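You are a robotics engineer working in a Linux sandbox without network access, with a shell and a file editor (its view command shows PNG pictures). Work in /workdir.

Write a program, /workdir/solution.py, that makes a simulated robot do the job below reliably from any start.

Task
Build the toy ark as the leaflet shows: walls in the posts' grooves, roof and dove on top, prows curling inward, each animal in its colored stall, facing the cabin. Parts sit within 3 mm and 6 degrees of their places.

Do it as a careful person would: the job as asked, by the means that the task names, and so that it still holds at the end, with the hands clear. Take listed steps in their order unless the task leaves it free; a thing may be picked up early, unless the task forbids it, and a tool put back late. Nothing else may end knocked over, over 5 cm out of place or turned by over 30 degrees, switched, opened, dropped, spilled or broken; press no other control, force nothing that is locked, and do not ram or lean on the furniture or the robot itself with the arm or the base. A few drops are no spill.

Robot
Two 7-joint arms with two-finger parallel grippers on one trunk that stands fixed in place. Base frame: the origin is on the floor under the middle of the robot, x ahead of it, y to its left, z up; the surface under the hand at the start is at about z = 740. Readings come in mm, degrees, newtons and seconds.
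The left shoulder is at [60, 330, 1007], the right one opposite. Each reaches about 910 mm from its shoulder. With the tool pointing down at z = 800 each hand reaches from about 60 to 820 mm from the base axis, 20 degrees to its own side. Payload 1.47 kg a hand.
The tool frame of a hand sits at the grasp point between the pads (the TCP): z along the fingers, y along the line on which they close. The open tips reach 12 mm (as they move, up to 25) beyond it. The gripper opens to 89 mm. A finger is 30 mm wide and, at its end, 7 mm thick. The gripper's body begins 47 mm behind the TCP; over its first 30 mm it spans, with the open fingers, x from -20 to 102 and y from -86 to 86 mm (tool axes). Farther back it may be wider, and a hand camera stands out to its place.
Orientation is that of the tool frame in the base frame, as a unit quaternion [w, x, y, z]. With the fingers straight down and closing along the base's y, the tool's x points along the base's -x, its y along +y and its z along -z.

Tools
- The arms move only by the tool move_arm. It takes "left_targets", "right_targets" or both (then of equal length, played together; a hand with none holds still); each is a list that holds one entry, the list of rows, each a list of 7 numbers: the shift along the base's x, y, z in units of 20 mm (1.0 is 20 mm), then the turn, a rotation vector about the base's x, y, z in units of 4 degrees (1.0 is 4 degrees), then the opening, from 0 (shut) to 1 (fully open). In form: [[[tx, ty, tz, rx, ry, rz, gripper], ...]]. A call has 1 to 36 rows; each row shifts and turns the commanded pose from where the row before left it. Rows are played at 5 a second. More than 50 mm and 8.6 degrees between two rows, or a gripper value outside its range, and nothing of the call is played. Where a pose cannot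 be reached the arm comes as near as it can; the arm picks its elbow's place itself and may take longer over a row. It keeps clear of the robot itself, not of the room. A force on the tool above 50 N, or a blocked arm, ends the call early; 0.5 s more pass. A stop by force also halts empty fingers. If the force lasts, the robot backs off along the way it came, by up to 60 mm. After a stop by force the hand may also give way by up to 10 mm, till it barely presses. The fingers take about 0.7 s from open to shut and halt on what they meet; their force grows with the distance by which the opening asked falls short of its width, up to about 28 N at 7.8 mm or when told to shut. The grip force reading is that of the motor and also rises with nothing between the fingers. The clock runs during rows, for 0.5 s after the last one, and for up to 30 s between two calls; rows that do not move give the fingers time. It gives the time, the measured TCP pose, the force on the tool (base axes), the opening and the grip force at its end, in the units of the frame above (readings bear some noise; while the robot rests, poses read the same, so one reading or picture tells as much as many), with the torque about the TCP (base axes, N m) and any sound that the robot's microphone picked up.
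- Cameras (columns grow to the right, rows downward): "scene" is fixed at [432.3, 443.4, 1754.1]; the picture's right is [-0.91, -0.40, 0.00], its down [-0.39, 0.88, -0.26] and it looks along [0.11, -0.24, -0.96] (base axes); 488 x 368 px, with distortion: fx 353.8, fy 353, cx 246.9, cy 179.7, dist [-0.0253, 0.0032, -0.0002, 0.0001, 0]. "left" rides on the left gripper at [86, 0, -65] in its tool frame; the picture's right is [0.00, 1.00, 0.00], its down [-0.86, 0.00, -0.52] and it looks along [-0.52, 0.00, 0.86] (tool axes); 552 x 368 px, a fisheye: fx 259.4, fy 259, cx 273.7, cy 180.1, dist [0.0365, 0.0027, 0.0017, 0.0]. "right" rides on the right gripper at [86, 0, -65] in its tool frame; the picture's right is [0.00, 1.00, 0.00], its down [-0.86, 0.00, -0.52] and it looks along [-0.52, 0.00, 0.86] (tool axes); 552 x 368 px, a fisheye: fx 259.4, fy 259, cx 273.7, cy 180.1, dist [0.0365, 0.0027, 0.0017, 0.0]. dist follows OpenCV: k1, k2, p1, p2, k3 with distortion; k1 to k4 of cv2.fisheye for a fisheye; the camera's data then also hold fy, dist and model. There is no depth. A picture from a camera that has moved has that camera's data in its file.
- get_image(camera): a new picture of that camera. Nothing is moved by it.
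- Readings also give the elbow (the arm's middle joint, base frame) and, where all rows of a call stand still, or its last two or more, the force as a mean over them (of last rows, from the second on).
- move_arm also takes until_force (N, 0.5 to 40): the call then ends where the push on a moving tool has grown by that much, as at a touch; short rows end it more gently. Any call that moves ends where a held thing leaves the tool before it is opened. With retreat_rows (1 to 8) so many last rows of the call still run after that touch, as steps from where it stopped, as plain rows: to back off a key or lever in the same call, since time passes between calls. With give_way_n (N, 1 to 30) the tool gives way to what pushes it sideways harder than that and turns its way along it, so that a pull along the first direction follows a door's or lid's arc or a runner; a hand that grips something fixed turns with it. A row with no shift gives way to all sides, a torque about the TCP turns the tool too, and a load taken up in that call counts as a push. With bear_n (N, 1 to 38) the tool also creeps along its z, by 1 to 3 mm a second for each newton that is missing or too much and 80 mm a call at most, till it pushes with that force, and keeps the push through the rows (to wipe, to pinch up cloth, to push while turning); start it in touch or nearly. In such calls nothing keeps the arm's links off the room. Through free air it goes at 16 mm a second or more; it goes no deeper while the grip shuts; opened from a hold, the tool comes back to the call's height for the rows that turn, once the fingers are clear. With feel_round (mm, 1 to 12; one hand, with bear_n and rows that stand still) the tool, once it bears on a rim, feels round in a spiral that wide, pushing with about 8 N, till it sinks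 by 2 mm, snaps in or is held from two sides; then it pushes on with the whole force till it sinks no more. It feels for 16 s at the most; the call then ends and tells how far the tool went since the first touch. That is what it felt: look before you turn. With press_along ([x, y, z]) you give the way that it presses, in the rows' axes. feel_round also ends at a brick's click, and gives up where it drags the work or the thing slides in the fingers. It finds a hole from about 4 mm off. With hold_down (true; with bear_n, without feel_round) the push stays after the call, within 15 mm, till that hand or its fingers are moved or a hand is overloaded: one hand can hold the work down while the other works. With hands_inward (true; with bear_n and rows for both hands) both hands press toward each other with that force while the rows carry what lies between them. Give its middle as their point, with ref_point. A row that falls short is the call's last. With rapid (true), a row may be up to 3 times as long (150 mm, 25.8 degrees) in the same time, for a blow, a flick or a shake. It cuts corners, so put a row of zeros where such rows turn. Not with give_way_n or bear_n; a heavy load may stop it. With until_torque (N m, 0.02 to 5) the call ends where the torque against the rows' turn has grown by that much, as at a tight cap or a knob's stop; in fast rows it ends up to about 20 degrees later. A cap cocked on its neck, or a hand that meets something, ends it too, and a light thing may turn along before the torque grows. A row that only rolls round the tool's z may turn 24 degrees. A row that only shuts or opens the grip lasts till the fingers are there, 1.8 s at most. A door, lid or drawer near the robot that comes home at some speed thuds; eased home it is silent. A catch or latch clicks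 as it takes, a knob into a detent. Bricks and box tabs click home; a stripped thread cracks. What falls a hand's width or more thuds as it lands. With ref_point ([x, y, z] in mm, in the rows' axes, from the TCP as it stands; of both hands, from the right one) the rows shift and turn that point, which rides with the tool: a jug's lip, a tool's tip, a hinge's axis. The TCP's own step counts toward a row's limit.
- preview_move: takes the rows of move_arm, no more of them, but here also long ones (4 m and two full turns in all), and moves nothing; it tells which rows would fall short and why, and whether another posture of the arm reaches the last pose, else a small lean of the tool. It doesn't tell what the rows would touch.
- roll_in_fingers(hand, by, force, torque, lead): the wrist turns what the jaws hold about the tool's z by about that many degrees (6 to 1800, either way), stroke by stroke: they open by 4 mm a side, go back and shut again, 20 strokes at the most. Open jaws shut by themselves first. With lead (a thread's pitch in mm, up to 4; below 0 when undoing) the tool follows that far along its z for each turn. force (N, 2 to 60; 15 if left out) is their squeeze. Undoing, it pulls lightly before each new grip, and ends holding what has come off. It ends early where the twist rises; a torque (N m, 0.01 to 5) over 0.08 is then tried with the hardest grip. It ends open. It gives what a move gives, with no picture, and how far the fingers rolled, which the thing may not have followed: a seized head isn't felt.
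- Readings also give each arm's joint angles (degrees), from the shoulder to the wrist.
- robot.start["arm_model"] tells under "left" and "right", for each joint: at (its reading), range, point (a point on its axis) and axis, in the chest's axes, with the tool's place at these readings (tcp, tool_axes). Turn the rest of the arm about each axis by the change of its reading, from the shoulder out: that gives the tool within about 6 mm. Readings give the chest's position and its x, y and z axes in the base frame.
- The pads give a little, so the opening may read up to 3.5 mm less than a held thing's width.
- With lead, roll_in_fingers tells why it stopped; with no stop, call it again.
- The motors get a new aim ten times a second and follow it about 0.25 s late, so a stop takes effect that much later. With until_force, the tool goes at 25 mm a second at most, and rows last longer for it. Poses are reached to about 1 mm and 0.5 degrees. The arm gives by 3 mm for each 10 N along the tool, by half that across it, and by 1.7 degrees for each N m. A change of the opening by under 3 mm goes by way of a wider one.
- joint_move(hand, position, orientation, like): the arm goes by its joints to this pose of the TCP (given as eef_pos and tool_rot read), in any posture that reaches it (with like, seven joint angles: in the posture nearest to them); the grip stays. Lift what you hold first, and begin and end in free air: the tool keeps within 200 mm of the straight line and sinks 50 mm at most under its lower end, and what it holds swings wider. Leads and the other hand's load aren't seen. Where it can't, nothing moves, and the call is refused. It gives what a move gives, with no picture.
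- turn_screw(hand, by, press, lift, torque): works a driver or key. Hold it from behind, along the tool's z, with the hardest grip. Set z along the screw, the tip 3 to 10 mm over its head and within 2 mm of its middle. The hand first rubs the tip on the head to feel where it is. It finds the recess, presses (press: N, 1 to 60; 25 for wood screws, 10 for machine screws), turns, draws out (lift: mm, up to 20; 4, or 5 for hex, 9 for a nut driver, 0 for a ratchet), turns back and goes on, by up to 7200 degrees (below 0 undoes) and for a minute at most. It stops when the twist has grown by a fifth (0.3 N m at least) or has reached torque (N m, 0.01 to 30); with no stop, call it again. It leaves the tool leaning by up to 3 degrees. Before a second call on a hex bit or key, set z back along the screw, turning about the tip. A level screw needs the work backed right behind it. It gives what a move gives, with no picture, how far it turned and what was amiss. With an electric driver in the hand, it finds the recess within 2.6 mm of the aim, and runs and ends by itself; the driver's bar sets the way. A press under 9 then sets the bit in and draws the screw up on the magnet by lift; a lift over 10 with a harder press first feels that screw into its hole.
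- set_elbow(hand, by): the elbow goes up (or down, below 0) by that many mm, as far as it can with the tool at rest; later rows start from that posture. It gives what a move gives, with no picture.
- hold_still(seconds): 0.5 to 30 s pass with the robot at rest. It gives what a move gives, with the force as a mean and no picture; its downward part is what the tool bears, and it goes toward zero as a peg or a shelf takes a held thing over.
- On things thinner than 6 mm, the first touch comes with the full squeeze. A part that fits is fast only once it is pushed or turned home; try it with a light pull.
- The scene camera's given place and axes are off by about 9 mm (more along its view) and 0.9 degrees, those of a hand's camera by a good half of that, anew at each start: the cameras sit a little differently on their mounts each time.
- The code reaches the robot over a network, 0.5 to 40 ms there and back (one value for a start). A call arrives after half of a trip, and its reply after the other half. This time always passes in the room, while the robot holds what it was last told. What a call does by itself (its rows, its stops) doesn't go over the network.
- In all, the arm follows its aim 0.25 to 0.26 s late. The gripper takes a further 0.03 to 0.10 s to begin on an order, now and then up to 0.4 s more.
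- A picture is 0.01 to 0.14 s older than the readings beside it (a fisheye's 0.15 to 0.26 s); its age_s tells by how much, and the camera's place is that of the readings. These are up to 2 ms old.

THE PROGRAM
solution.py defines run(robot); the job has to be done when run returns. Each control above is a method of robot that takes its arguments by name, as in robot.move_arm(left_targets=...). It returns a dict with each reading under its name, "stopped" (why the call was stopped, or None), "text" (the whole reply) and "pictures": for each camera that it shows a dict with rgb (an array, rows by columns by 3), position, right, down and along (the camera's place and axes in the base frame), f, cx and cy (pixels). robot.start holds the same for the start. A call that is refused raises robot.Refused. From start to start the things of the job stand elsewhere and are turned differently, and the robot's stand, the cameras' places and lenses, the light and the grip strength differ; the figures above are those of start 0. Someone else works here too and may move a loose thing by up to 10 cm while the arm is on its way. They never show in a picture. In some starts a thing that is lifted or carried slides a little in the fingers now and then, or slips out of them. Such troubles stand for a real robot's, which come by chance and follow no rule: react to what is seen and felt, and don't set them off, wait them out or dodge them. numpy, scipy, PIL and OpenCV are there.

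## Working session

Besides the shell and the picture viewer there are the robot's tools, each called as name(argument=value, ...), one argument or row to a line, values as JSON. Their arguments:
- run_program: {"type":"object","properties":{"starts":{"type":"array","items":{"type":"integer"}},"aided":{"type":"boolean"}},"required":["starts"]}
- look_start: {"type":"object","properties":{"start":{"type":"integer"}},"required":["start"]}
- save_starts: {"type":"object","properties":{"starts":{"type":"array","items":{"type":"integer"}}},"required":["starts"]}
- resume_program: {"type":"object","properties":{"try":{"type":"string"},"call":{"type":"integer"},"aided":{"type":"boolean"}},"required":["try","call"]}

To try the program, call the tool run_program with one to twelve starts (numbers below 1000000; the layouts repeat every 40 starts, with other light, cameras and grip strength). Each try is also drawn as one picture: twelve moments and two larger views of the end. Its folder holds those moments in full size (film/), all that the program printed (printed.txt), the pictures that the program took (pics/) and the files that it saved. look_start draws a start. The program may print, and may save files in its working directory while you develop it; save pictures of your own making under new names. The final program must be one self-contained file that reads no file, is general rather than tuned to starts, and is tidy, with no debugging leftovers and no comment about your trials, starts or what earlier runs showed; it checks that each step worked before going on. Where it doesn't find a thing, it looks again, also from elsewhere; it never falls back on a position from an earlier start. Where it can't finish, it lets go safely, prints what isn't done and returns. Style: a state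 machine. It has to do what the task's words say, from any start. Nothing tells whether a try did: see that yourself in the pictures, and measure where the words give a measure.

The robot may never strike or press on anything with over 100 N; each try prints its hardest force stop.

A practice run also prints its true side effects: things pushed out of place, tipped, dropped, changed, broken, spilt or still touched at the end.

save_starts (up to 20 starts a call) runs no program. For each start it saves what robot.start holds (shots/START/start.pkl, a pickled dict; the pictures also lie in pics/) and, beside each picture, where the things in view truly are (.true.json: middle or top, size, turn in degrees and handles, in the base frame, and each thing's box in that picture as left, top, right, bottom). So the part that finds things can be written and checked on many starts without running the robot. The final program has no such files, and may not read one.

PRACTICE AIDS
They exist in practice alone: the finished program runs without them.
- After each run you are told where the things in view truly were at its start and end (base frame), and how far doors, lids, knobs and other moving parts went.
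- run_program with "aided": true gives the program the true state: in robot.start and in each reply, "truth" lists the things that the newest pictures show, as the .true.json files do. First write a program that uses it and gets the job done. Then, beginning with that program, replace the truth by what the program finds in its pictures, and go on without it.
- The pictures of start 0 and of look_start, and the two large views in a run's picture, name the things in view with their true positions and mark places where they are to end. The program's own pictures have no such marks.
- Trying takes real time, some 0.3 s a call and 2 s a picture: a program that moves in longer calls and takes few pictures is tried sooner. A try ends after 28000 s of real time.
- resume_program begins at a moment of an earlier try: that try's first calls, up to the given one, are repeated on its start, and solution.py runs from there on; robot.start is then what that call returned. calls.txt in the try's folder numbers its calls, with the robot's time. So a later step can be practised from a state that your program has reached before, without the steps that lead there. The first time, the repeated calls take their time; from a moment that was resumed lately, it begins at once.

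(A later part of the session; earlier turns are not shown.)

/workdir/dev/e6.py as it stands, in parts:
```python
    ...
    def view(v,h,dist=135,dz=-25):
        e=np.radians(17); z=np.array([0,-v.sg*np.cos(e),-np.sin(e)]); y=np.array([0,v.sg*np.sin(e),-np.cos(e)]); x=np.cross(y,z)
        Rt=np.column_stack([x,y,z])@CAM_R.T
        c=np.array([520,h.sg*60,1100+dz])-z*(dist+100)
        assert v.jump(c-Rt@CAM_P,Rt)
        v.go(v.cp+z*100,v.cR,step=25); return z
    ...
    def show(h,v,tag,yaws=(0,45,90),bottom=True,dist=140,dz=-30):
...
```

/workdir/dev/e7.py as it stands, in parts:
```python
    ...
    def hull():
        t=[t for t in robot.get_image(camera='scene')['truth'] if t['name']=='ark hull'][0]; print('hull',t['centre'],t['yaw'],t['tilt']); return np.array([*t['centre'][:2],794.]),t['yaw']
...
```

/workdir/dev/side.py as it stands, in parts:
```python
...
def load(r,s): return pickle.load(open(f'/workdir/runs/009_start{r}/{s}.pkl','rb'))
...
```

```bash
mkdir -p /workdir/src; cd /workdir; cat > src/a_geometry.py <<'E'
import itertools
from functools import lru_cache

import cv2
import numpy as np
from scipy.spatial.transform import Rotation

X, Y, Z = np.eye(3)


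# ------------------------------------------------------------------ poses and solids

def shift(*step):
    pose = np.eye(4)
    pose[:3, 3] = np.hstack(step)
    return pose


def turn(axis, degrees=1.0):
    pose = np.eye(4)
    pose[:3, :3] = cv2.Rodrigues(np.radians(degrees) * np.asarray(axis, float))[0]
    return pose


def flat(x, y, z, yaw):
    return shift(x, y, z) @ turn(Z, yaw)


def inverse(pose):
    return np.linalg.inv(pose)


def carry(pose, points):
    return np.asarray(points, float) @ pose[:3, :3].T + pose[:3, 3]


def heading(direction):
    return np.degrees(np.arctan2(direction[1], direction[0]))


def twist(start, end):
    """Rotation vector, in degrees and base axes, from one pose to another."""
    return Rotation.from_matrix(end[:3, :3] @ start[:3, :3].T).as_rotvec(degrees=True)


def length(vectors):
    return np.sqrt(np.sum(np.square(vectors), axis=-1))


def unit(vectors):
    return vectors / (length(vectors)[..., None] + 1e-12)


def oblong(x, y, long, wide):
    return [(x + a * long / 2, y + b * wide / 2) for a, b in ((-1, -1), (1, -1), (1, 1), (-1, 1))]


def circle(x, y, radius, corners=12):
    angles = np.arange(corners) * 2 * np.pi / corners
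    return np.c_[x + radius * np.cos(angles), y + radius * np.sin(angles)]


class Prism:
    """A polygon, with holes if any, drawn out along one axis and painted in one colour."""

    def __init__(self, paint, axis, low, high, outline, holes=()):
        self.paint, self.low, self.high = paint, low, high
        self.axes = {"x": np.array([Y, Z, X]), "y": np.array([X, Z, Y]), "z": np.eye(3)}[axis]
        loops = []
        for index, loop in enumerate([outline, *holes]):
            loop = np.array(loop, float)
            anticlockwise = cv2.contourArea(loop.astype("f4"), oriented=True) > 0
            loops.append(loop if anticlockwise == (index == 0) else loop[::-1])
        self.corners = np.vstack(loops)
        self.sides = np.vstack([np.roll(loop, -1, 0) - loop for loop in loops])
        self.before = np.vstack([loop - np.roll(loop, 1, 0) for loop in loops])
        self.normals = unit(self.sides)[:, ::-1] * [1, -1]
        self.bounds = np.array([[*self.corners.min(0), low], [*self.corners.max(0), high]])

    def covers(self, points):
        across, up = points[:, :1] - self.corners[:, 0], points[:, 1:2] - self.corners[:, 1]
        spans = (up < 0) != (up < self.sides[:, 1])
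        ahead = (across * self.sides[:, 1] < up * self.sides[:, 0]) == (self.sides[:, 1] > 0)
        return (spans & ahead).sum(1) % 2 == 1

    def distance(self, points):
        """Signed distance of points from the surface, below zero inside."""
        points = points @ self.axes.T
        offset = points[:, None, :2] - self.corners
        along = np.clip((offset * self.sides).sum(2) / (self.sides ** 2).sum(1), 0, 1)
        rim = length(offset - along[..., None] * self.sides).min(1) * np.where(self.covers(points), -1, 1)
        cap = np.maximum(self.low - points[:, 2], points[:, 2] - self.high)
        return np.hypot(np.maximum(rim, 0), np.maximum(cap, 0)) + np.minimum(np.maximum(rim, cap), 0)

    def range(self, eye, rays):
        """How far each ray goes before it meets the prism."""
        eye, rays = self.axes @ eye, rays @ self.axes.T + 1e-9
        found = np.full(len(rays), np.inf)
        first, second = (self.bounds[0] - eye) / rays, (self.bounds[1] - eye) / rays
        enter, leave = np.minimum(first, second).max(1), np.maximum(first, second).min(1)
        near = np.flatnonzero((enter <= leave) & (leave > 0))
        if not len(near):
            return found
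        rays = rays[near]
        offset = eye[:2] - self.corners
        height = (offset * self.normals).sum(1)
        front = height > 0
        sides = self.sides[front] / (self.sides[front] ** 2).sum(1)[:, None]
        reach = -height[front] / (rays[:, :2] @ self.normals[front].T)
        along = (offset[front] * sides).sum(1) + reach * (rays[:, :2] @ sides.T)
        level = eye[2] + reach * rays[:, 2:]
        met = (reach > 0) & (along >= 0) & (along <= 1) & (level >= self.low) & (level <= self.high)
        found[near] = np.where(met, reach, np.inf).min(1, initial=np.inf)
        if not self.low <= eye[2] <= self.high:
            reach = (np.clip(eye[2], self.low, self.high) - eye[2]) / rays[:, 2]
            met = (reach > 0) & self.covers(eye + reach[:, None] * rays)
            found[near[met]] = reach[met]
        return found

    def edges(self, step):
        """Rows of point, direction and the normals of both faces, along all outward edges."""
        def spread(size):
            count = max(1, int(size / step + 0.43))
            return (np.arange(count) + 0.5) / count

        rows = []
        for corner, side, before, normal in zip(self.corners, self.sides, self.before, self.normals):
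            for part, (level, cap) in itertools.product(spread(length(side)), ((self.low, -Z), (self.high, Z))):
                rows.append([[*corner + part * side, level], [*unit(side), 0], [*normal, 0], cap])
            if unit(before) @ normal > 0.55:
                for part in spread(self.high - self.low):
                    level = self.low + part * (self.high - self.low)
                    rows.append([[*corner, level], Z, [*normal, 0], [*unit(before)[::-1] * [1, -1], 0]])
        return np.array(rows) @ self.axes

    def skin(self, step):
        """Rows of point and normal, spread over all faces."""
        def spread(low, high):
            count = max(1, round((high - low) / step))
            return low + (np.arange(count) + 0.5) * (high - low) / count

        grid = np.array(list(itertools.product(spread(*self.bounds[:, 0]), spread(*self.bounds[:, 1]))))
        rows = [[[*point, level], cap] for point in grid[self.covers(grid)]
                for level, cap in ((self.low, -Z), (self.high, Z))]
        for corner, side, normal in zip(self.corners, self.sides, self.normals):
            rows += [[[*corner + along * unit(side), level], [*normal, 0]]
                     for along in spread(0, length(side)) for level in spread(self.low, self.high)]
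        return np.array(rows) @ self.axes


def block(paint, x, y, z):
    return Prism(paint, "z", *z, oblong(np.mean(x), np.mean(y), x[1] - x[0], y[1] - y[0]))


class Solid:
    """Prisms that move as one."""

    def __init__(self, prisms):
        self.prisms = prisms
        bounds = np.vstack([prism.bounds @ prism.axes for prism in prisms])
        self.bounds = np.array([bounds.min(0), bounds.max(0)])
        self.middle = self.bounds.mean(0)
        self.radius = length(self.bounds[1] - self.middle)

    def distance(self, points, limit=1e3):
        """Signed distance of points from the solid, no greater than the limit."""
        found = np.full(len(points), float(limit))
        for prism in self.prisms:
            low, high = prism.bounds @ prism.axes
            near = ((points > low - limit) & (points < high + limit)).all(1)
            if near.any():
                found[near] = np.minimum(found[near], prism.distance(points[near]))
        return found

    def cast(self, pose, eye, rays):
        """Range and paint (-1 for a miss) where rays from the eye meet the solid at this pose."""
        eye, rays = (eye - pose[:3, 3]) @ pose[:3, :3], rays @ pose[:3, :3]
        ranges, paints = np.full(len(rays), np.inf), np.full(len(rays), -1)
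        offset = self.middle - eye
        near = np.flatnonzero(offset @ offset - (rays @ offset) ** 2 < self.radius ** 2)
        if len(near):
            found = np.array([prism.range(eye, rays[near]) for prism in self.prisms])
            ranges[near] = found.min(0)
            paints[near] = np.array([prism.paint for prism in self.prisms])[found.argmin(0)]
        return ranges, np.where(np.isfinite(ranges), paints, -1)


class Model(Solid):
    """A solid with the sample points by which it is recognised, measured and avoided."""

    def __init__(self, name, prisms, step):
        super().__init__(prisms)
        self.name = name
        edges = np.vstack([prism.edges(step) for prism in prisms])
        self.edges = edges[self.distance(edges[:, 0] + 0.1 * (edges[:, 2] + edges[:, 3]), 1) > 0]
        skins = [prism.skin(1.6 * step) for prism in prisms]
        paints = np.concatenate([[prism.paint] * len(skin) for prism, skin in zip(prisms, skins)])
        skin = np.vstack(skins)
        bare = self.distance(skin[:, 0] + 0.02 * skin[:, 1], 1) > 0
        self.skin, self.skin_paints = skin[bare], paints[bare]
        self.cloud = np.vstack([self.edges[:, 0], self.skin[:, 0]])

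E
cat > src/b_models.py <<'E'

# ------------------------------------------------------------------ the toy

TABLE, WOOD, BROWN, CREAM, RED, ORANGE, YELLOW, GREY, WHITE, GREEN, BLUE, BLACK = range(12)

DECK = 54.0
STALL_DEPTH, POST_DEPTH, PROW_DEPTH = 6.5, 14.0, 14.0
POST_SOCKETS = [(55, 36, 0), (-55, 36, 90), (-55, -36, 180), (55, -36, -90)]
STALLS = {"elephant": (96, GREY), "giraffe": (-96, YELLOW), "lion": (144, ORANGE), "sheep": (-144, WHITE)}
STALL_ROW, PROW_END = 21.0, 182.0


def decal(paint, thickness, outline):
    return Prism(paint, "y", -thickness / 2 - 0.05, thickness / 2 + 0.05, outline)


def hull_model(beam=(72, 71.5, 70, 67.5, 64, 57, 49, 39, 25, 8), stall=(41.2, 17.2), socket=(21, 15)):
    half = np.c_[[0, 30, 60, 80, 100, 120, 140, 160, 180, 200], beam]
    half = np.vstack([half[:0:-1] * [-1, 1], half])
    outline = np.vstack([half, half[::-1] * [1, -1]])
    floors = [(paint, STALL_DEPTH, oblong(x, y, *stall))
              for x, paint in STALLS.values() for y in (-STALL_ROW, STALL_ROW)]
    floors += [(BROWN, POST_DEPTH, oblong(x, y, socket[0], socket[0])) for x, y, _ in POST_SOCKETS]
    floors += [(BROWN, PROW_DEPTH, oblong(x, 0, socket[1], socket[1])) for x in (-PROW_END, PROW_END)]
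    prisms = [Prism(WOOD, "z", 0, DECK, outline, [hole for _, _, hole in floors])]
    prisms += [Prism(paint, "z", 0, DECK - depth, hole) for paint, depth, hole in floors]
    model = Model("hull", prisms, 5)
    model.edges = model.edges[model.edges[:, 0, 2] > DECK - STALL_DEPTH - 0.1]
    upward = model.skin[:, 1, 2] > 0.5
    model.skin, model.skin_paints = model.skin[upward], model.skin_paints[upward]
    return model


def post_model(groove=7, depth=5, foot=14):
    g, d = groove / 2, depth - 10
    notched = [(10, 10), (-10, 10), (-10, g), (d, g), (d, -g), (-10, -g), (-10, -10),
               (-g, -10), (-g, d), (g, d), (g, -10), (10, -10)]
    return Model("post", [block(BROWN, (-10, 10), (-10, 10), (0, foot)), Prism(BROWN, "z", foot, 86, notched)], 3)


def wall_model(name, long, paint, pictures):
    prisms = [block(CREAM, (-long / 2, long / 2), (-3, 3), (0, 71))]
    return Model(name, prisms + [decal(paint, 6, outline) for outline in pictures], 4)


def animal_model(name, outline, spots=()):
    prisms = [block(GREEN, (-20, 20), (-8, 8), (0, 8)), Prism(STALLS[name][1], "y", -7, 7, outline)]
    return Model(name, prisms + [decal(BROWN, 14, spot) for spot in spots], 2.5)


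def roof_model(ridge=138, long=138, eave=(52, 10, 13), shoulder=35, plug=(44, 31), hole=8.5):
    wide, under, over = eave
    section = [(-wide, under), (wide, under), (wide, over), (8, shoulder), (-8, shoulder), (-wide, over)]
    return Model("roof", [Prism(RED, "x", -long / 2, long / 2, section),
                          Prism(BROWN, "z", shoulder, 50, oblong(0, 0, ridge, 16), [oblong(0, 0, hole, hole)]),
                          block(WOOD, (-plug[0], plug[0]), (-plug[1], plug[1]), (0, under))], 4)


def stand_model(name, long, wide, high, slots):
    holes = [oblong(*slot) for slot in slots]
    return Model(name, [Prism(WOOD, "z", 0, high, oblong(0, 0, long, wide), holes)], 5)


GIRAFFE = [(-17, 8), (-11.5, 8), (-10.2, 27), (0, 27), (2, 8), (7.2, 8), (8, 36), (13, 65), (21, 63.5), (22, 67.5),
           (14.5, 74), (13.5, 80), (11, 80), (10.3, 74), (7.3, 72), (-1.3, 43), (-14.5, 39), (-17.5, 35)]
LION = [(-19, 8), (-13.4, 8), (-12, 17.5), (1, 17.5), (1.5, 8), (8.4, 8), (9, 20), (14.2, 23), (16, 27), (21, 29),
        (21.3, 33.5), (18.3, 38), (14.2, 43), (5.7, 44.5), (0, 40), (-1.5, 33), (-17.2, 32), (-19.7, 27)]
ELEPHANT = [(-19.7, 8), (-11, 8), (-10.5, 18), (-3, 18), (-2.5, 8), (6.3, 8), (6.5, 28), (12, 30), (14.7, 27),
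            (16.7, 14), (20.7, 14.5), (22, 30), (20, 42.5), (13, 48), (-1, 45), (-12, 45.5), (-18, 40), (-20.3, 32)]
SHEEP = [(-14, 8), (-9, 8), (-8.7, 16), (2.7, 16), (3, 8), (8, 8), (8.7, 18), (11.4, 24), (18.5, 24.5), (21.4, 29),
         (17.4, 36.5), (10.4, 38), (7, 35), (-3.6, 36.5), (-13.6, 34.5), (-18.7, 28.5), (-17, 20), (-14, 18)]
DOVE = [(-4, 22), (5, 22), (11, 27), (13, 33), (18, 35), (14, 36.5), (10, 40), (5, 38.5), (3, 35), (-1, 46),
        (-10, 50), (-8, 34.5), (-19.5, 35.5), (-16.5, 27.5)]
PROW = [(-7, 0), (7, 0), (7, 16), (8.3, 28), (13.6, 43.5), (14.4, 58), (9.6, 66.5), (1, 68.7), (-5.6, 64.5),
        (-6, 57), (0, 54.5), (1, 45), (-4.2, 29), (-7, 16)]
DOOR = [(-12, 1), (12, 1), *circle(0, 36, 12)[:7]]

MODELS = {model.name: model for model in (
    hull_model(), post_model(), roof_model(),
    wall_model("door wall", 98, GREEN, [DOOR]),
    wall_model("window wall", 98, BLUE, [circle(-22, 42, 9), circle(22, 42, 9)]),
    wall_model("end wall", 60, BLUE, [circle(0, 42, 9)]),
    animal_model("giraffe", GIRAFFE), animal_model("lion", LION, [circle(7.5, 32.5, 9)]),
    animal_model("elephant", ELEPHANT), animal_model("sheep", SHEEP),
    Model("dove", [Prism(WHITE, "y", -6, 6, DOVE), Prism(BROWN, "z", 0, 22, circle(0, 0, 3.7))], 2.5),
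    Model("prow", [Prism(BROWN, "y", -7, 7, PROW)], 2.5),
    stand_model("rack", 120, 150, 18, [(0, y, long, 7.5) for y, long in ((-57, 62), (-19, 100), (19, 62), (57, 100))]),
    stand_model("holder", 156, 40, 20, [(-58, 0, 15, 15), (0, 0, 9, 9), (58, 0, 15, 15)]))}


# ------------------------------------------------------------------ the hand

FULL_OPENING = 89.0
NOMINAL_MOUNT = shift(86, 0, -65)
NOMINAL_MOUNT[:3, :3] = np.array([[0, 1, 0], [-0.8558, 0, -0.5174], [-0.5174, 0, 0.8558]]).T


def fingertip(width):
    """How far the fingertips stand beyond the TCP at this opening."""
    return float(np.interp(width, [0, 13, 27, 45, 67, 89], [24.4, 25.1, 25.1, 23.6, 19.6, 12.4]))


@lru_cache(None)
def hand_solid(width, with_camera=True):
    """Fingers, linkage, body and wrist in the tool frame."""
    pad, tip = width / 2, fingertip(width)
    elbow_y, elbow_z = np.interp(width, [13, 44, 89], [60, 73, 86]), np.interp(width, [13, 44, 89], [-37, -44, -60])
    prisms = [block(BLACK, (-28, 37), (-56, 56), (-100, -45)), block(BLACK, (-46, 46), (-56, 56), (-290, -100))]
    link = np.array([(pad + 3, tip - 40), (pad + 18, tip - 40), (elbow_y, elbow_z), (elbow_y, -85), (12, -85), (12, -47)])
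    for side in (-1, 1):
        prisms += [block(BLACK, (-15.5, 15.5), sorted(side * np.array([pad, pad + 7.5])), (tip - 42, tip)),
                   block(BLACK, (-10, 10), sorted(side * np.array([pad + 7.5, pad + 13])), (tip - 42, tip - 9)),
                   Prism(BLACK, "x", -16, 16, link * [side, 1])]
    if with_camera:
        prisms += [block(BLACK, (-61, -28), (-22, 22), (-124, -80)), block(BLACK, (70, 116), (-23, 23), (-102, -53)),
                   block(BLACK, (36, 75), (-14, 14), (-130, -80))]
    return Solid(prisms)

E
cat > src/c_vision.py <<'E'

# ------------------------------------------------------------------ pictures

class Thing:
    def __init__(self, name, pose=None):
        self.name, self.model, self.pose = name, MODELS[name], pose

    @property
    def middle(self):
        return carry(self.pose, self.model.middle)


class View:
    """A picture from a hand's fisheye camera, with the place that it was taken from."""

    def __init__(self, picture, tool, width, camera):
        self.rgb = np.ascontiguousarray(picture["rgb"], "u1")
        self.focal = np.array([picture["f"], picture["fy"]])
        self.centre = np.array([picture["cx"], picture["cy"]])
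        self.lens = np.r_[picture["dist"][3::-1], 1]
        self.size = np.array(self.rgb.shape[1::-1])
        self.tool, self.hand, self.camera = tool, hand_solid(round(width), False), camera
        self.paints = None

    @property
    def pose(self):
        return self.tool @ self.camera.mount

    @property
    def eye(self):
        return self.pose[:3, 3]

    def project(self, points):
        pose = self.pose
        local = (points - pose[:3, 3]) @ pose[:3, :3]
        radius = np.hypot(local[..., 0], local[..., 1]) + 1e-9
        angle = np.arctan2(radius, local[..., 2])
        bent = angle * np.polyval(self.lens, angle ** 2)
        return local[..., :2] * (bent / radius)[..., None] * self.focal + self.centre

    def inside(self, pixels):
        return ((pixels > 3) & (pixels < self.size - 4)).all(-1) & (length(pixels - self.centre) < 280)

    def shows(self, points, things, slack=1.0):
        """Which points lie in the picture with neither the hand nor one of the things before them."""
        seen = self.inside(self.project(points))
        for solid, pose in [(self.hand, self.tool)] + [(thing.model, thing.pose) for thing in things]:
            rays = points[seen] - self.eye
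            seen[seen] = solid.cast(pose, self.eye, unit(rays))[0] > length(rays) - slack
        return seen

    def colours(self, pixels):
        pixels = pixels.astype("f4")
        return cv2.remap(self.rgb, pixels[..., 0], pixels[..., 1], cv2.INTER_CUBIC).astype("f4")


def match_edges(view, thing, others, span):
    """Look for the thing's edges within span pixels of where its pose puts them.

    Gives rows of point, normal, offset along the normal in mm and pixels per mm, the index of each
    row's edge sample, and the number of edges that ought to show.
    """
    model, pose, eye = thing.model, thing.pose, view.eye
    points = carry(pose, model.edges[:, 0])
    along, first, second = (model.edges[:, 1:] @ pose[:3, :3].T).transpose(1, 0, 2)
    rays = unit(points - eye)
    facing = np.minimum((first * rays).sum(1), (second * rays).sum(1)) < -0.05
    index = np.flatnonzero(facing & (np.abs((along * rays).sum(1)) < 0.97))
    index = index[view.shows(points[index], [thing, *others], 0.6)]
    if not len(index):
        return np.zeros((0, 8)), index, 0
    points, normals = points[index], unit(np.cross(along[index], rays[index]))
    pixels = view.project(points)
    across = view.project(points + normals) - pixels
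    scale = length(across)
    steps = np.arange(-span - 1.5, span + 1.6, 0.5)
    lines = pixels[:, None] + steps[:, None] * unit(across)[:, None]
    profile = view.colours(lines)
    slope = length(profile[:, 2:] - profile[:, :-2])
    left, peak, right = slope[:, 1:-3], slope[:, 2:-2], slope[:, 3:-1]
    merit = np.minimum(peak, 40) * ((peak >= left) & (peak > right) & (peak > 5)) / (1 + (steps[3:-3] / span) ** 2)
    rows, best = np.arange(len(index)), merit.argmax(1)
    left, peak, right = left[rows, best], peak[rows, best], right[rows, best]
    offset = steps[3:-3][best] + 0.25 * (left - right) / (left - 2 * peak + right - 1e-6)
    found = merit[rows, best] > 0
    return np.c_[points, normals, offset / scale, scale][found], index[found], len(index)


def solve(jacobian, offsets, spread, drift, noise):
    """Robust linear least squares in pixels, with a prior of the given spread about zero drift."""
    step = np.zeros(len(spread))
    for softness in (3, 2, 1.4, 1, 1):
        weights = 1 / (1 + ((offsets - jacobian @ step) / (softness * noise)) ** 2) ** 2
        weighted = jacobian.T * weights / (2 * noise) ** 2
        information = weighted @ jacobian + np.diag(1 / spread ** 2)
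        step = np.linalg.solve(information, weighted @ offsets - drift / spread ** 2)
    return step, information


def levers(matches, frame):
    """Pixels that each matched edge moves per mm along, and per degree about, the frame's axes."""
    points, normals = matches[:, :3] - frame[:3, 3], matches[:, 3:6]
    return np.c_[normals @ frame[:3, :3], np.radians(np.cross(points, normals)) @ frame[:3, :3]] * matches[:, 7:]


def nudge(step):
    return shift(step[:3]) @ turn(step[3:])


def refine(thing, views, others, spread, frame=None, spans=(4, 2.5, 1.5, 1.5)):
    """Fit the thing's pose to its edges; spread says how free it is along and about the frame's axes."""
    frame = shift(thing.pose[:3, 3]) if frame is None else frame
    spread, drift = np.array(spread, float), np.zeros(6)
    for span in spans:
        found = [match_edges(view, thing, others, span) for view in views]
        matches = np.vstack([rows for rows, _, _ in found])
        jacobian, offsets = levers(matches, frame), matches[:, 6] * matches[:, 7]
        step, information = solve(jacobian, offsets, spread, drift, 0.4 * span)
        thing.pose = frame @ nudge(step) @ inverse(frame) @ thing.pose
        drift += step
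    share = (np.abs(offsets - jacobian @ step) < 0.7).sum() / max(sum(count for _, _, count in found), 1)
    return share, np.sqrt(np.diag(np.linalg.inv(information)))

E
cat > dev/h.py <<'E'
import sys,pickle,time,json,glob,os
import numpy as np
np.set_printoptions(precision=2, suppress=True, linewidth=170)
for f in sorted(glob.glob('/workdir/src/*.py')): exec(compile(open(f).read(),f,'exec'))
class Cam:
    def __init__(s,c=None): s.mount=NOMINAL_MOUNT@nudge(np.array(c if c is not None else [0.]*6))
CAL={35:{'left':[-4.22,-1.88,-0.59,-0.05,0.17,0.68],'right':[-3.77,-6.02,-3.12,-0.25,0.21,0.01]},26:{'left':[1.56,-0.22,-12.15,0.21,0.44,0.06],'right':[2.02,0.88,14.48,-0.25,-0.23,-0.17]}}
def TT(p,R):
    T=shift(p); T[:3,:3]=R; return T
def loadviews(run,cams=None):
    V=[]
    for side in('left','right'):
        fn=f'/workdir/runs/{run}/{side}.pkl'
        if not os.path.exists(fn): continue
        cam=cams[side] if cams else Cam()
        for e in pickle.load(open(fn,'rb')):
            v=View(e['pic'],TT(e['p'],e['R']),e['w'],cam); v.tag=e['tag']; v.side=side; v.e=e; V.append(v)
    return V
def save(fn,rgb): cv2.imwrite(fn,np.ascontiguousarray(rgb[...,::-1]))
def hcat(ims):
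    h=max(i.shape[0] for i in ims); return np.hstack([np.pad(i,((0,h-i.shape[0]),(0,3),(0,0))) for i in ims])
def tile(ims,cols):
    rows=[hcat(ims[i:i+cols]) for i in range(0,len(ims),cols)]; w=max(r.shape[1] for r in rows)
    return np.vstack([np.pad(r,((0,3),(0,w-r.shape[1]),(0,0))) for r in rows])
def overlay(v,things,s=2,crop=None,size=None,gam=.8,others=None):
    x0,y0,x1,y1=0,0,*v.size
    if crop is not None:
        uv=v.project(carry(crop.pose,crop.model.cloud)); c=(uv.min(0)+uv.max(0))/2; r=(uv.max(0)-uv.min(0)).max()/2+8
        x0,y0=np.maximum(c-r,0).astype(int); x1,y1=np.minimum(c+r,v.size).astype(int)
        if x1-x0<5 or y1-y0<5: return np.zeros((10,10,3),'u1')
        s=size/(2*r)
    im=cv2.resize((255*(v.rgb[y0:y1,x0:x1]/255.)**gam).astype('u1'),None,fx=s,fy=s,interpolation=cv2.INTER_CUBIC)
    for t in things:
        if t.pose is None: continue
        P=carry(t.pose,t.model.edges[:,0]); ok=v.shows(P,[x for x in (others or things) if x.pose is not None],.6)
        for u in (v.project(P[ok])+.5-[x0,y0])*s-.5: cv2.circle(im,tuple((u*16).astype(int)),10 if s<3 else 18,(255,0,255),-1,cv2.LINE_AA,4)
    return im
E
cat > /tmp/t1.py <<'E'
exec(open('/workdir/dev/h.py').read())
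for n,m in MODELS.items(): print(n,len(m.edges),len(m.skin),end='; ')
cams={r:{s:Cam(CAL[r][s]) for s in CAL[r]} for r in CAL}
V=loadviews('006_start35',cams[35]); print([v.tag for v in V])
H=Thing('hull',flat(664,-46,740,-91)); t=time.time()
hv=[v for v in V if v.tag=='hull']
print(refine(H,hv,[],[9,9,9,.01,.01,5]),H.pose[:3,3],time.time()-t,len(hv))
save('/workdir/view/a.png',tile([overlay(hv[0],[H],3),overlay(hv[3],[H],3)],1))
E
python /tmp/t1.py
```

```text
hull 442 692; post 324 350; roof 438 1072; door wall 232 392; window wall 220 390; end wall 160 246; giraffe 318 468; lion 302 358; elephant 270 458; sheep 240 356; dove 146 212; prow 170 276; rack 504 802; holder 236 328; ['hull', 'hull', 'hull', 'hull', 'hull', 'hull', 'hull', 'hull', 'hull', 'hull', 'hull', 'hull', 'hull', 'hull', 'hull', 'hull', 'hull', 'hull', 'hull', 'hull', 'hull', 'hull']
(np.float64(0.8275330679337357), array([0.02, 0.03, 0.04, 0.01, 0.01, 0.01])) [664.02 -45.61 739.77] 0.6666038036346436 22
```

View /workdir/view/a.png

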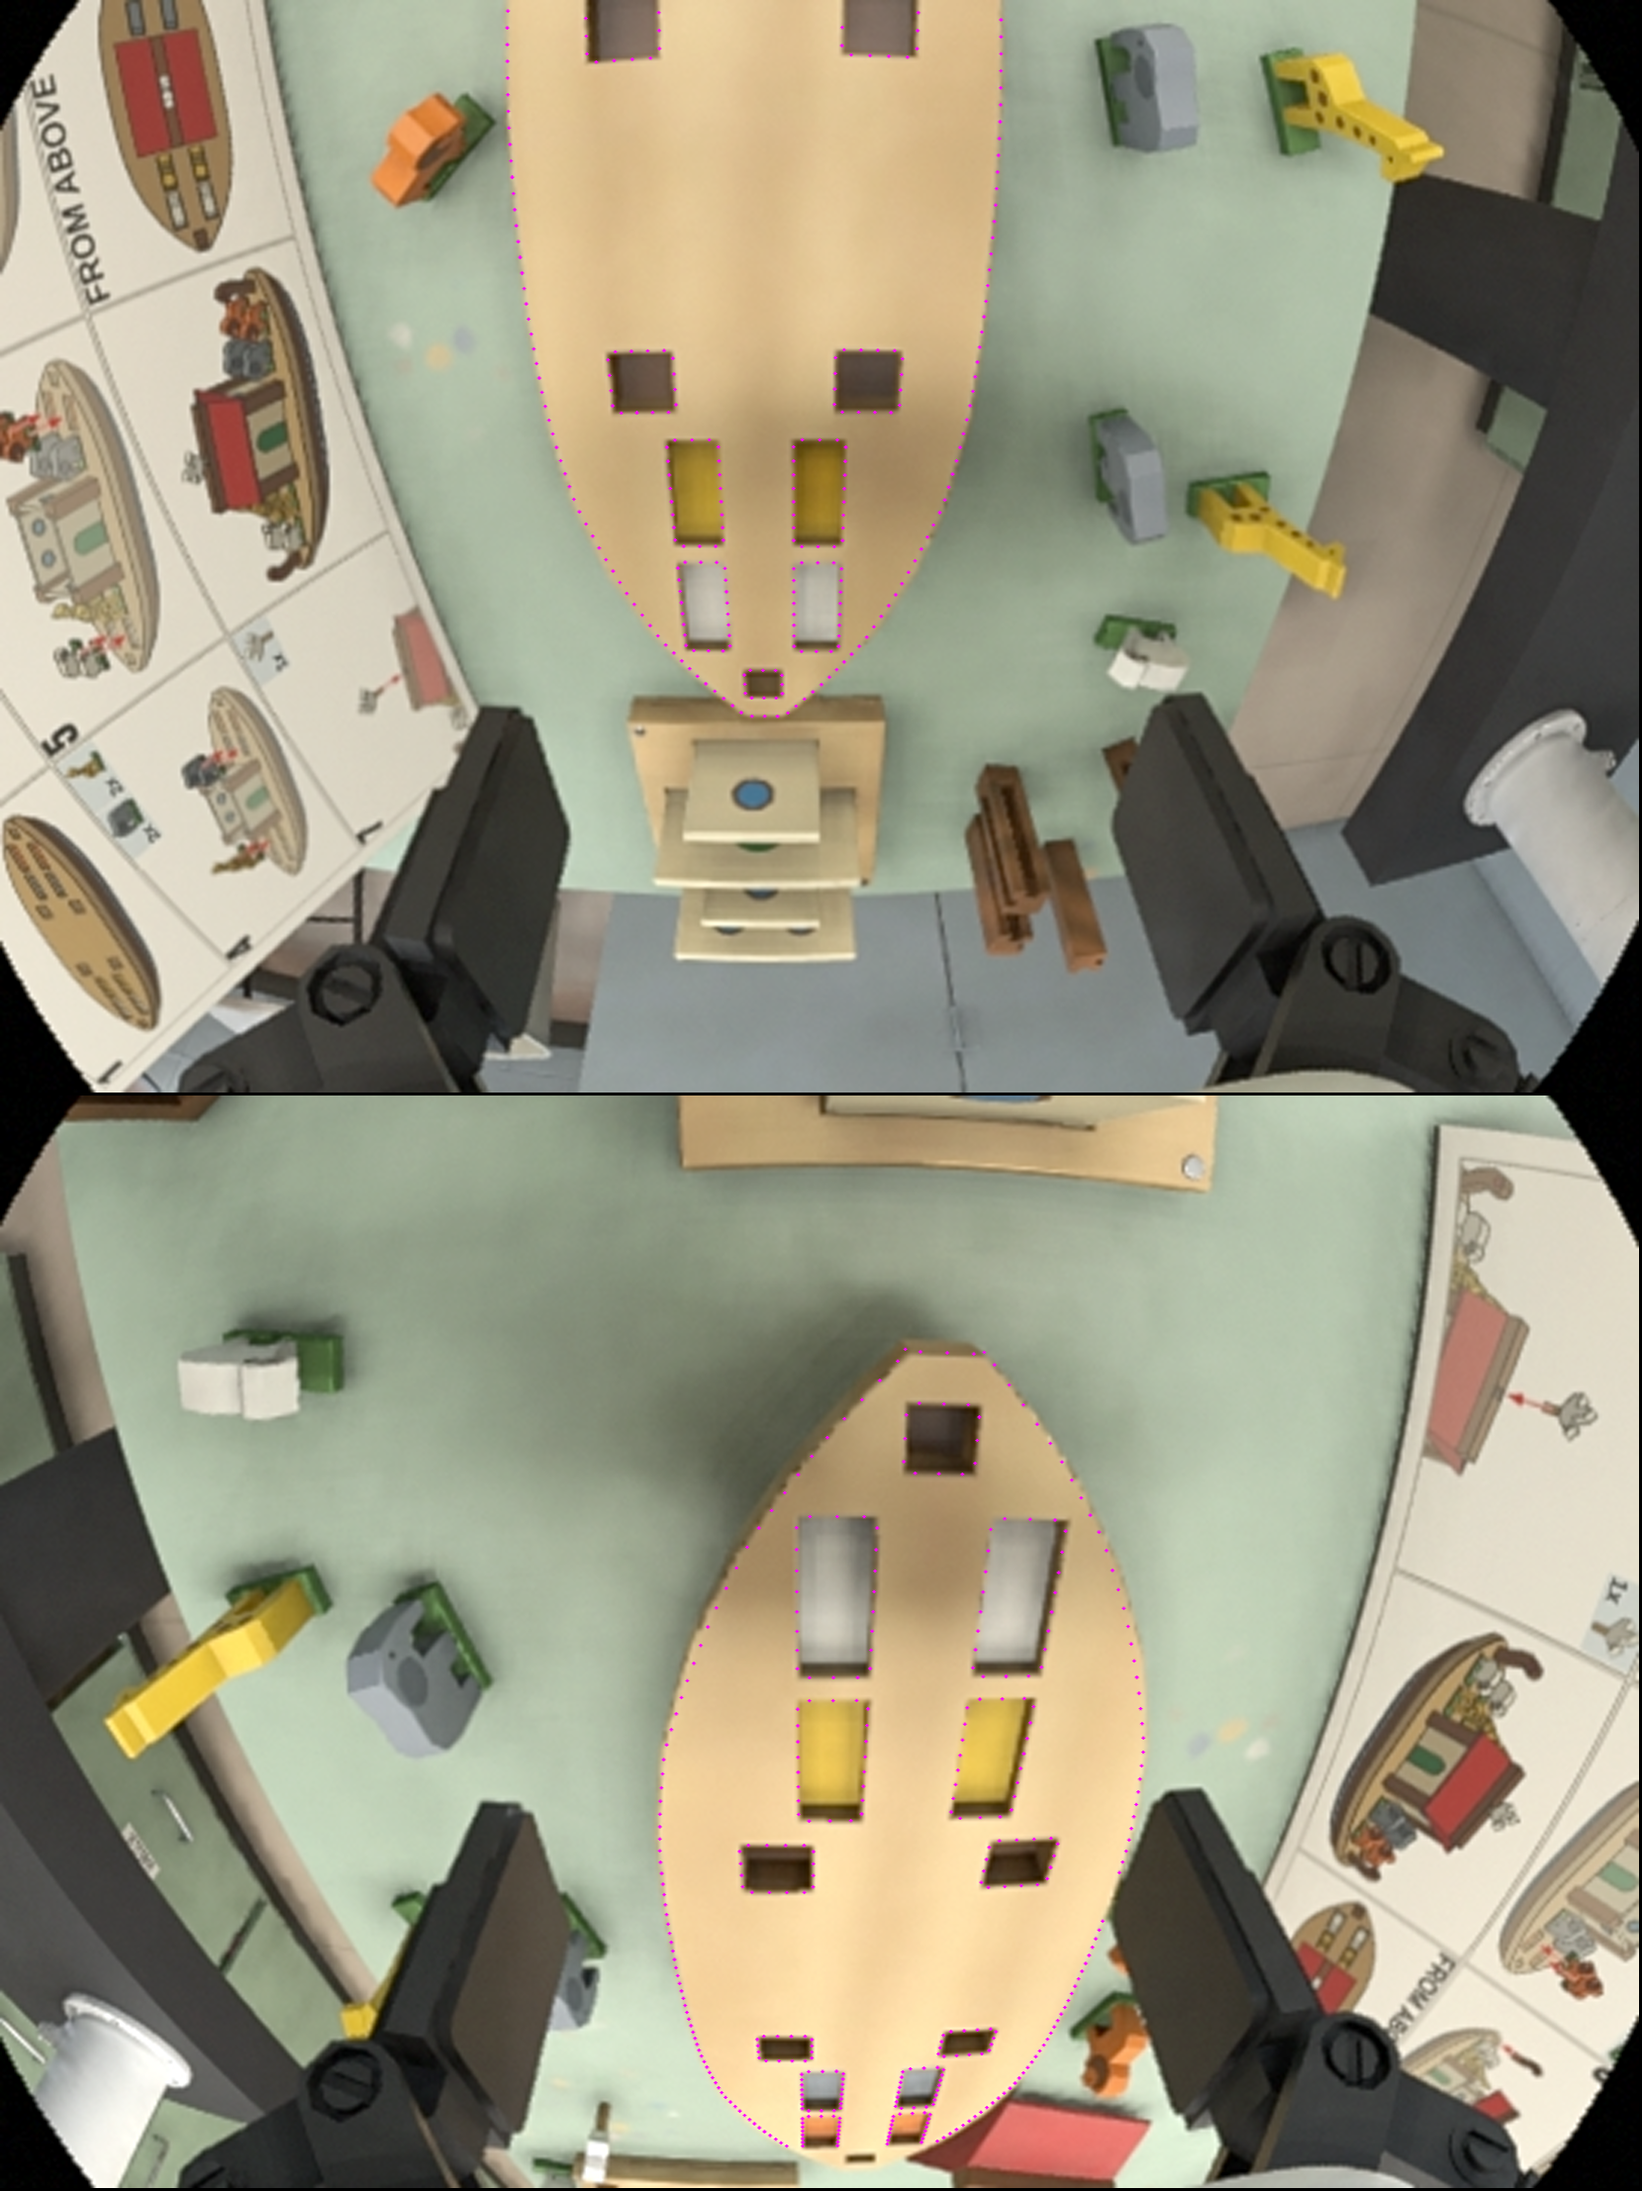

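```bash
cd /workdir; cat >> src/c_vision.py <<'E'

def calibrate(hull, views, others, spans):
    """Fit the hull's pose and the mounts of the hand cameras together to the edges of the deck."""
    cameras = list({id(view.camera): view.camera for view in views}.values())
    spread = np.r_[20, 20, 3, 0.02, 0.02, 5, np.tile([8, 8, 12, 1, 1, 1], len(cameras))]
    drift = np.zeros(len(spread))
    for span in spans:
        frame, jacobians, offsets, expected = shift(hull.pose[:3, 3]), [], [], 0
        for view in views:
            matches, _, count = match_edges(view, hull, others, span)
            jacobian = np.zeros((len(matches), len(spread)))
            column = 6 + 6 * cameras.index(view.camera)
            jacobian[:, :6], jacobian[:, column:column + 6] = levers(matches, frame), -levers(matches, view.pose)
            jacobians.append(jacobian)
            offsets.append(matches[:, 6] * matches[:, 7])
            expected += count
        jacobian, offsets = np.vstack(jacobians), np.concatenate(offsets)
        step, _ = solve(jacobian, offsets, spread, drift, 0.4 * span)
        hull.pose = frame @ nudge(step[:6]) @ inverse(frame) @ hull.pose
        for camera, change in zip(cameras, step[6:].reshape(-1, 6)):
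            camera.mount = camera.mount @ nudge(change)
        drift += step
    return (np.abs(offsets - jacobian @ step) < 0.7).sum() / max(expected, 1)

E
cat >> dev/h.py <<'E'
def mountvec(c):
    D=inverse(NOMINAL_MOUNT)@c.mount; return np.r_[D[:3,3],Rotation.from_matrix(D[:3,:3]).as_rotvec(degrees=True)]
NAMES={'ark hull':'hull','grooved post':'post','ark roof':'roof','curled prow':'prow'}
def truth_thing(t):
    n=NAMES.get(t['name'],t['name'].replace('wooden ',''))
    if n not in MODELS: return None
    th=Thing(n); m=th.model.middle
    th.pose=flat(*t['centre'],t['yaw'])@shift(-m)
    if t['tilt']<3: th.pose[2,3]=t['foot_top_z'][0]
    th.tilt=t['tilt']; return th
def truth_of(start): return [x for x in map(truth_thing,json.load(open(f'/workdir/shots/{start%40}/pics/000_scene.true.json'))['things']) if x]
def desc(t):
    T=t.pose; return f"{t.name} {T[:3,3]} yaw {heading(T[:3,0]):.1f} up {T[:3,2]}"
E
cat > /tmp/t2.py <<'E'
exec(open('/workdir/dev/h.py').read())
out={}
for run in ['006_start35','006_start26']+[os.path.basename(f) for f in sorted(glob.glob('/workdir/runs/012_*'))]:
    st=int(run.split('start')[1]); cams={'left':Cam(),'right':Cam()}; V=loadviews(run,cams); T=truth_of(st); H=T[0]; p0=H.pose.copy(); t=time.time()
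    far=[v for v in V if v.tag=='survey']
    if far: calibrate(H,far,[],(10,7,4))
    s=calibrate(H,V,T[1:],(10,8,6,4,2.5,1.5,1.5))
    print(run,'%.2f'%s,H.pose[:3,3]-p0[:3,3],'%.2f'%twist(p0,H.pose)[2],mountvec(cams['left']),mountvec(cams['right']),'%.1f'%(time.time()-t))
    out[st]=({k:mountvec(c) for k,c in cams.items()},H.pose)
pickle.dump(out,open('/workdir/dev/cal.pkl','wb'))
E
python /tmp/t2.py
```

```text
006_start35 0.83 [ 0.02  0.41 -0.48] 0.05 [-4.39 -1.77 -0.16  0.    0.21  0.67] [-3.99 -5.84 -2.82 -0.18  0.28 -0.03] 2.6
006_start26 0.85 [-0.18 -0.41 -0.34] 0.41 [  1.45  -0.3  -12.04   0.17   0.48   0.05] [ 2.04  1.02 14.53 -0.23 -0.22 -0.2 ] 2.0
012_start0 0.83 [0.11 0.22 0.09] 0.25 [ 8.53 -3.57 -6.67  0.34  0.03  0.16] [-0.46 -0.97 -4.7  -0.06 -0.03  0.22] 2.3
012_start1 0.77 [0.51 0.44 0.06] -0.21 [ 2.01  1.34  4.98 -0.2  -0.09 -0.19] [-0.11  0.68  5.   -0.52  0.17  0.2 ] 2.9
012_start11 0.86 [ 0.47 -0.13 -0.02] -0.15 [ 1.63  6.49 -6.89  0.17  0.16 -0.15] [-2.44 -3.91 -2.44 -0.61 -0.42  0.51] 2.1
012_start22 0.85 [ 0.04 -0.16 -0.35] 0.53 [ 4.11  5.03 -3.53 -0.2   0.36  0.  ] [ 2.5   0.32  8.33 -0.29 -0.13 -0.09] 2.3
012_start3 0.84 [ 0.5  -0.55 -0.01] 0.31 [-1.76  4.87 -1.05 -0.11 -0.51  0.33] [ 9.09 -5.43  5.14  0.41  0.43 -0.2 ] 2.9
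012_start30 0.81 [-0.46  0.33 -0.36] 0.46 [-4.42  0.09 -1.94 -0.41 -0.27  0.02] [ 5.18 -0.58  6.72 -0.38  0.25  0.1 ] 3.3
012_start32 0.85 [ 0.1  -0.52 -0.32] -0.15 [ 2.1   0.84  4.41 -0.64  0.57 -0.18] [-0.49  2.46  1.11 -0.01  0.32 -0.03] 2.8
012_start7 0.86 [ 0.07  0.19 -0.05] -0.20 [ 3.58 -1.48 -7.77 -0.    0.52 -0.57] [ 3.17  2.41  0.86 -0.34 -0.23  0.34] 2.7
```

```bash
cd /workdir; cat >> dev/h.py <<'E'
def runcams(st):
    c,H=pickle.load(open('/workdir/dev/cal.pkl','rb'))[st]; return {k:Cam(v) for k,v in c.items()},H
def rays_of(v,uv):
    m=(np.asarray(uv,float)-v.centre)/v.focal; d=length(m)+1e-9; t=d.copy()
    for _ in range(8): t=d/np.polyval(v.lens,t*t)
    return np.c_[m*(np.sin(t)/d)[:,None],np.cos(t)]@v.pose[:3,:3].T
RUNS={35:['006_start35','010_start35'],26:['006_start26','010_start26'],**{s:[f'012_start{s}'] for s in (0,1,3,7,11,22,30,32)}}
E
cat > /tmp/t3.py <<'E'
exec(open('/workdir/dev/h.py').read())
data=[]
uv=np.stack(np.meshgrid(np.arange(552),np.arange(368)),-1).reshape(-1,2)
for st,runs in RUNS.items():
    cams,Hp=runcams(st); V=sum([loadviews(r,cams) for r in runs],[]); T=[t for t in truth_of(st) if t.tilt<5]; T[0].pose=Hp
    if st==26: T.append(Thing('lion',flat(510,-208,740,284)))
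    if st==35: T.append(Thing('elephant',flat(531,-87.5,740,283)))
    for t in T[1:]:
        near=sorted([v for v in V if v.shows(t.middle[None],[]).all()],key=lambda v:length(v.eye-t.middle))[:6]
        t.share=refine(t,near,[o for o in T if o is not t],[3,3,.01,*([2,2] if 'wall' in t.name or t.name=='prow' else [.01,.01]),3])[0] if near else 0
    print(st,[(t.name[:4],round(t.share,2)) for t in T[1:]] if st in(26,35) else '')
    for k,v in enumerate(V[::1 if st in (26,35) else 2]):
        R=rays_of(v,uv); best=np.full(len(R),np.inf); lab=np.full(len(R),-1)
        d=(740-v.eye[2])/R[:,2]; P=v.eye+R*d[:,None]; on=(d>0)&(P[:,0]>470)&(P[:,0]<800)&(P[:,1]>-380)&(P[:,1]<330); lab[on]=TABLE; best[on]=d[on]
        for s,p in [(t.model,t.pose) for t in T]+[(v.hand,v.tool)]:
            r,l=s.cast(p,v.eye,R); m=r<best; best[m]=r[m]; lab[m]=l[m]
            if s is T[0].model: lab[m&((l!=WOOD)|(v.eye[2]+r*R[:,2]<793))]=-1
        lab[~v.inside(uv)|((best>400)&(lab!=TABLE))]=-1; lab=lab.reshape(368,552); tab=np.median(v.rgb[lab==TABLE],0) if (lab==TABLE).sum()>3000 else None
        if tab is None: continue
        for c in range(12):
            m=cv2.erode((lab==c).astype('u1'),np.ones((3,3)))>0; px=v.rgb[m]
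            if len(px): px=px[np.random.permutation(len(px))[:400]]; data.append((st,v.side,c,tab,px))
pickle.dump(data,open('/workdir/dev/colours.pkl','wb'))
import matplotlib
E
python /tmp/t3.py; cat > /tmp/t4.py <<'E'
import pickle,numpy as np,cv2
np.set_printoptions(precision=2, suppress=True, linewidth=170)
D=pickle.load(open('/workdir/dev/colours.pkl','rb'))
names='TABLE WOOD BROWN CREAM RED ORANGE YELLOW GREY WHITE GREEN BLUE BLACK'.split()
cols=[(150,220,150),(120,180,220),(30,60,120),(200,240,250),(0,0,255),(0,140,255),(0,230,230),(170,120,120),(255,255,255),(0,130,0),(255,80,0),(120,0,120)]
im=np.zeros((900,1800,3),'u1')+20
for c in range(12):
    P=np.vstack([np.log((d[4]+8.)/(d[3]+8.)) for d in D if d[2]==c]); F=np.c_[P[:,0]-P[:,1],P[:,2]-(P[:,0]+P[:,1])/2,P.mean(1)]
    q=np.percentile(F,[5,25,50,75,95],axis=0); print(names[c],len(P),q[:,0],q[:,1],q[:,2])
    for f in F[np.random.permutation(len(F))[:3000]]:
        cv2.circle(im,(int(300+f[0]*450),int(250-f[1]*450)),1,cols[c],-1); cv2.circle(im,(int(1200+f[0]*450),int(200-f[2]*300)),1,cols[c],-1)
cv2.imwrite('/workdir/view/a.png',im)
for st in sorted({d[0] for d in D}):
    for s in('left','right'):
        t=np.array([d[3] for d in D if d[0]==st and d[1]==s and d[2]==0]); print(st,s[0],t.min(0).astype(int),t.max(0).astype(int),end=' | ')
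    print()
E
python /tmp/t4.py
```

```text
35 [('post', np.float64(0.78)), ('post', np.float64(0.79)), ('post', np.float64(0.78)), ('post', np.float64(0.86)), ('door', np.float64(0.83)), ('wind', np.float64(0.92)), ('end ', np.float64(0.91)), ('end ', np.float64(0.73)), ('roof', np.float64(0.64)), ('prow', np.float64(0.59)), ('prow', np.float64(0.67)), ('dove', np.float64(0.68)), ('shee', np.float64(0.73)), ('shee', np.float64(0.63)), ('gira', np.float64(0.71)), ('elep', np.float64(0.69))]
26 [('post', np.float64(0.79)), ('post', np.float64(0.85)), ('post', np.float64(0.88)), ('post', np.float64(0.86)), ('door', np.float64(0.72)), ('wind', np.float64(0.72)), ('end ', np.float64(0.7)), ('end ', np.float64(0.76)), ('roof', np.float64(0.86)), ('prow', np.float64(0.76)), ('prow', np.float64(0.69)), ('dove', np.float64(0.77)), ('shee', np.float64(0.83)), ('shee', np.float64(0.76)), ('gira', np.float64(0.81)), ('lion', np.float64(0.71))]
0 
1 
3 
7 
11 
22 
30 
32 
TABLE 58000 [-0.03 -0.02 -0.01  0.    0.21] [-0.3  -0.01  0.01  0.02  0.04] [-0.53 -0.12  0.    0.06  0.16]
WOOD 49256 [0.21 0.24 0.25 0.26 0.28] [-0.36 -0.33 -0.31 -0.29 -0.25] [-0.16  0.03  0.09  0.15  0.24]
BROWN 41649 [0.24 0.34 0.4  0.45 0.57] [-0.68 -0.53 -0.45 -0.35 -0.23] [-1.54 -1.11 -0.91 -0.66 -0.31]
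CREAM 23842 [0.06 0.14 0.16 0.19 0.25] [-0.34 -0.26 -0.21 -0.17 -0.08] [-0.86 -0.41 -0.09  0.04  0.32]
RED 17815 [0.76 0.83 0.88 0.94 1.05] [-0.55 -0.47 -0.4  -0.35 -0.31] [-1.22 -0.75 -0.42 -0.32 -0.24]
ORANGE 3354 [0.55 0.61 0.66 0.7  0.74] [-1.24 -1.1  -1.   -0.85 -0.74] [-1.1  -0.76 -0.58 -0.34 -0.18]
YELLOW 28727 [0.21 0.26 0.28 0.3  0.34] [-1.5  -1.28 -1.14 -0.99 -0.77] [-1.07 -0.69 -0.47 -0.27 -0.04]
GREY 10035 [-0.03  0.01  0.02  0.04  0.05] [0.04 0.12 0.14 0.15 0.17] [-0.99 -0.69 -0.48 -0.24  0.02]
WHITE 38350 [0.04 0.07 0.09 0.1  0.12] [-0.05 -0.    0.02  0.05  0.08] [-0.42 -0.05  0.15  0.35  0.46]
GREEN 27832 [-0.3  -0.26 -0.22 -0.18 -0.05] [-0.48 -0.36 -0.3  -0.26 -0.18] [-1.61 -1.3  -1.04 -0.82 -0.55]
BLUE 5644 [-0.49 -0.28 -0.04  0.15  0.2 ] [-0.26 -0.15  0.18  0.48  0.67] [-1.2  -0.92 -0.62 -0.46  0.02]
BLACK 58000 [-0.01  0.05  0.09  0.11  0.17] [-0.12 -0.03  0.02  0.06  0.14] [-1.99 -1.49 -1.28 -0.81  0.1 ]
0 l [117 127 106] [150 164 142] | 0 r [137 150 127] [171 183 158] | 
1 l [230 241 208] [252 254 225] | 1 r [142 152 130] [160 172 149] | 
3 l [135 144 120] [166 175 153] | 3 r [152 162 136] [163 176 150] | 
7 l [135 136 110] [163 168 141] | 7 r [142 150 125] [178 187 159] | 
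11 l [124 131 108] [160 168 145] | 11 r [127 139 116] [154 165 140] | 
22 l [130 134 106] [162 168 144] | 22 r [144 148 121] [175 181 152] | 
26 l [138 145 120] [183 194 163] | 26 r [134 148 127] [171 188 163] | 
30 l [148 152 124] [166 170 143] | 30 r [145 154 128] [164 173 144] | 
32 l [141 149 125] [168 176 150] | 32 r [165 171 144] [181 185 154] | 
35 l [136 150 125] [166 182 157] | 35 r [145 156 128] [178 190 161] | Traceback (most recent call last):
  File "/tmp/t3.py", line 24, in <module>
    import matplotlib
ModuleNotFoundError: No module named 'matplotlib'
```

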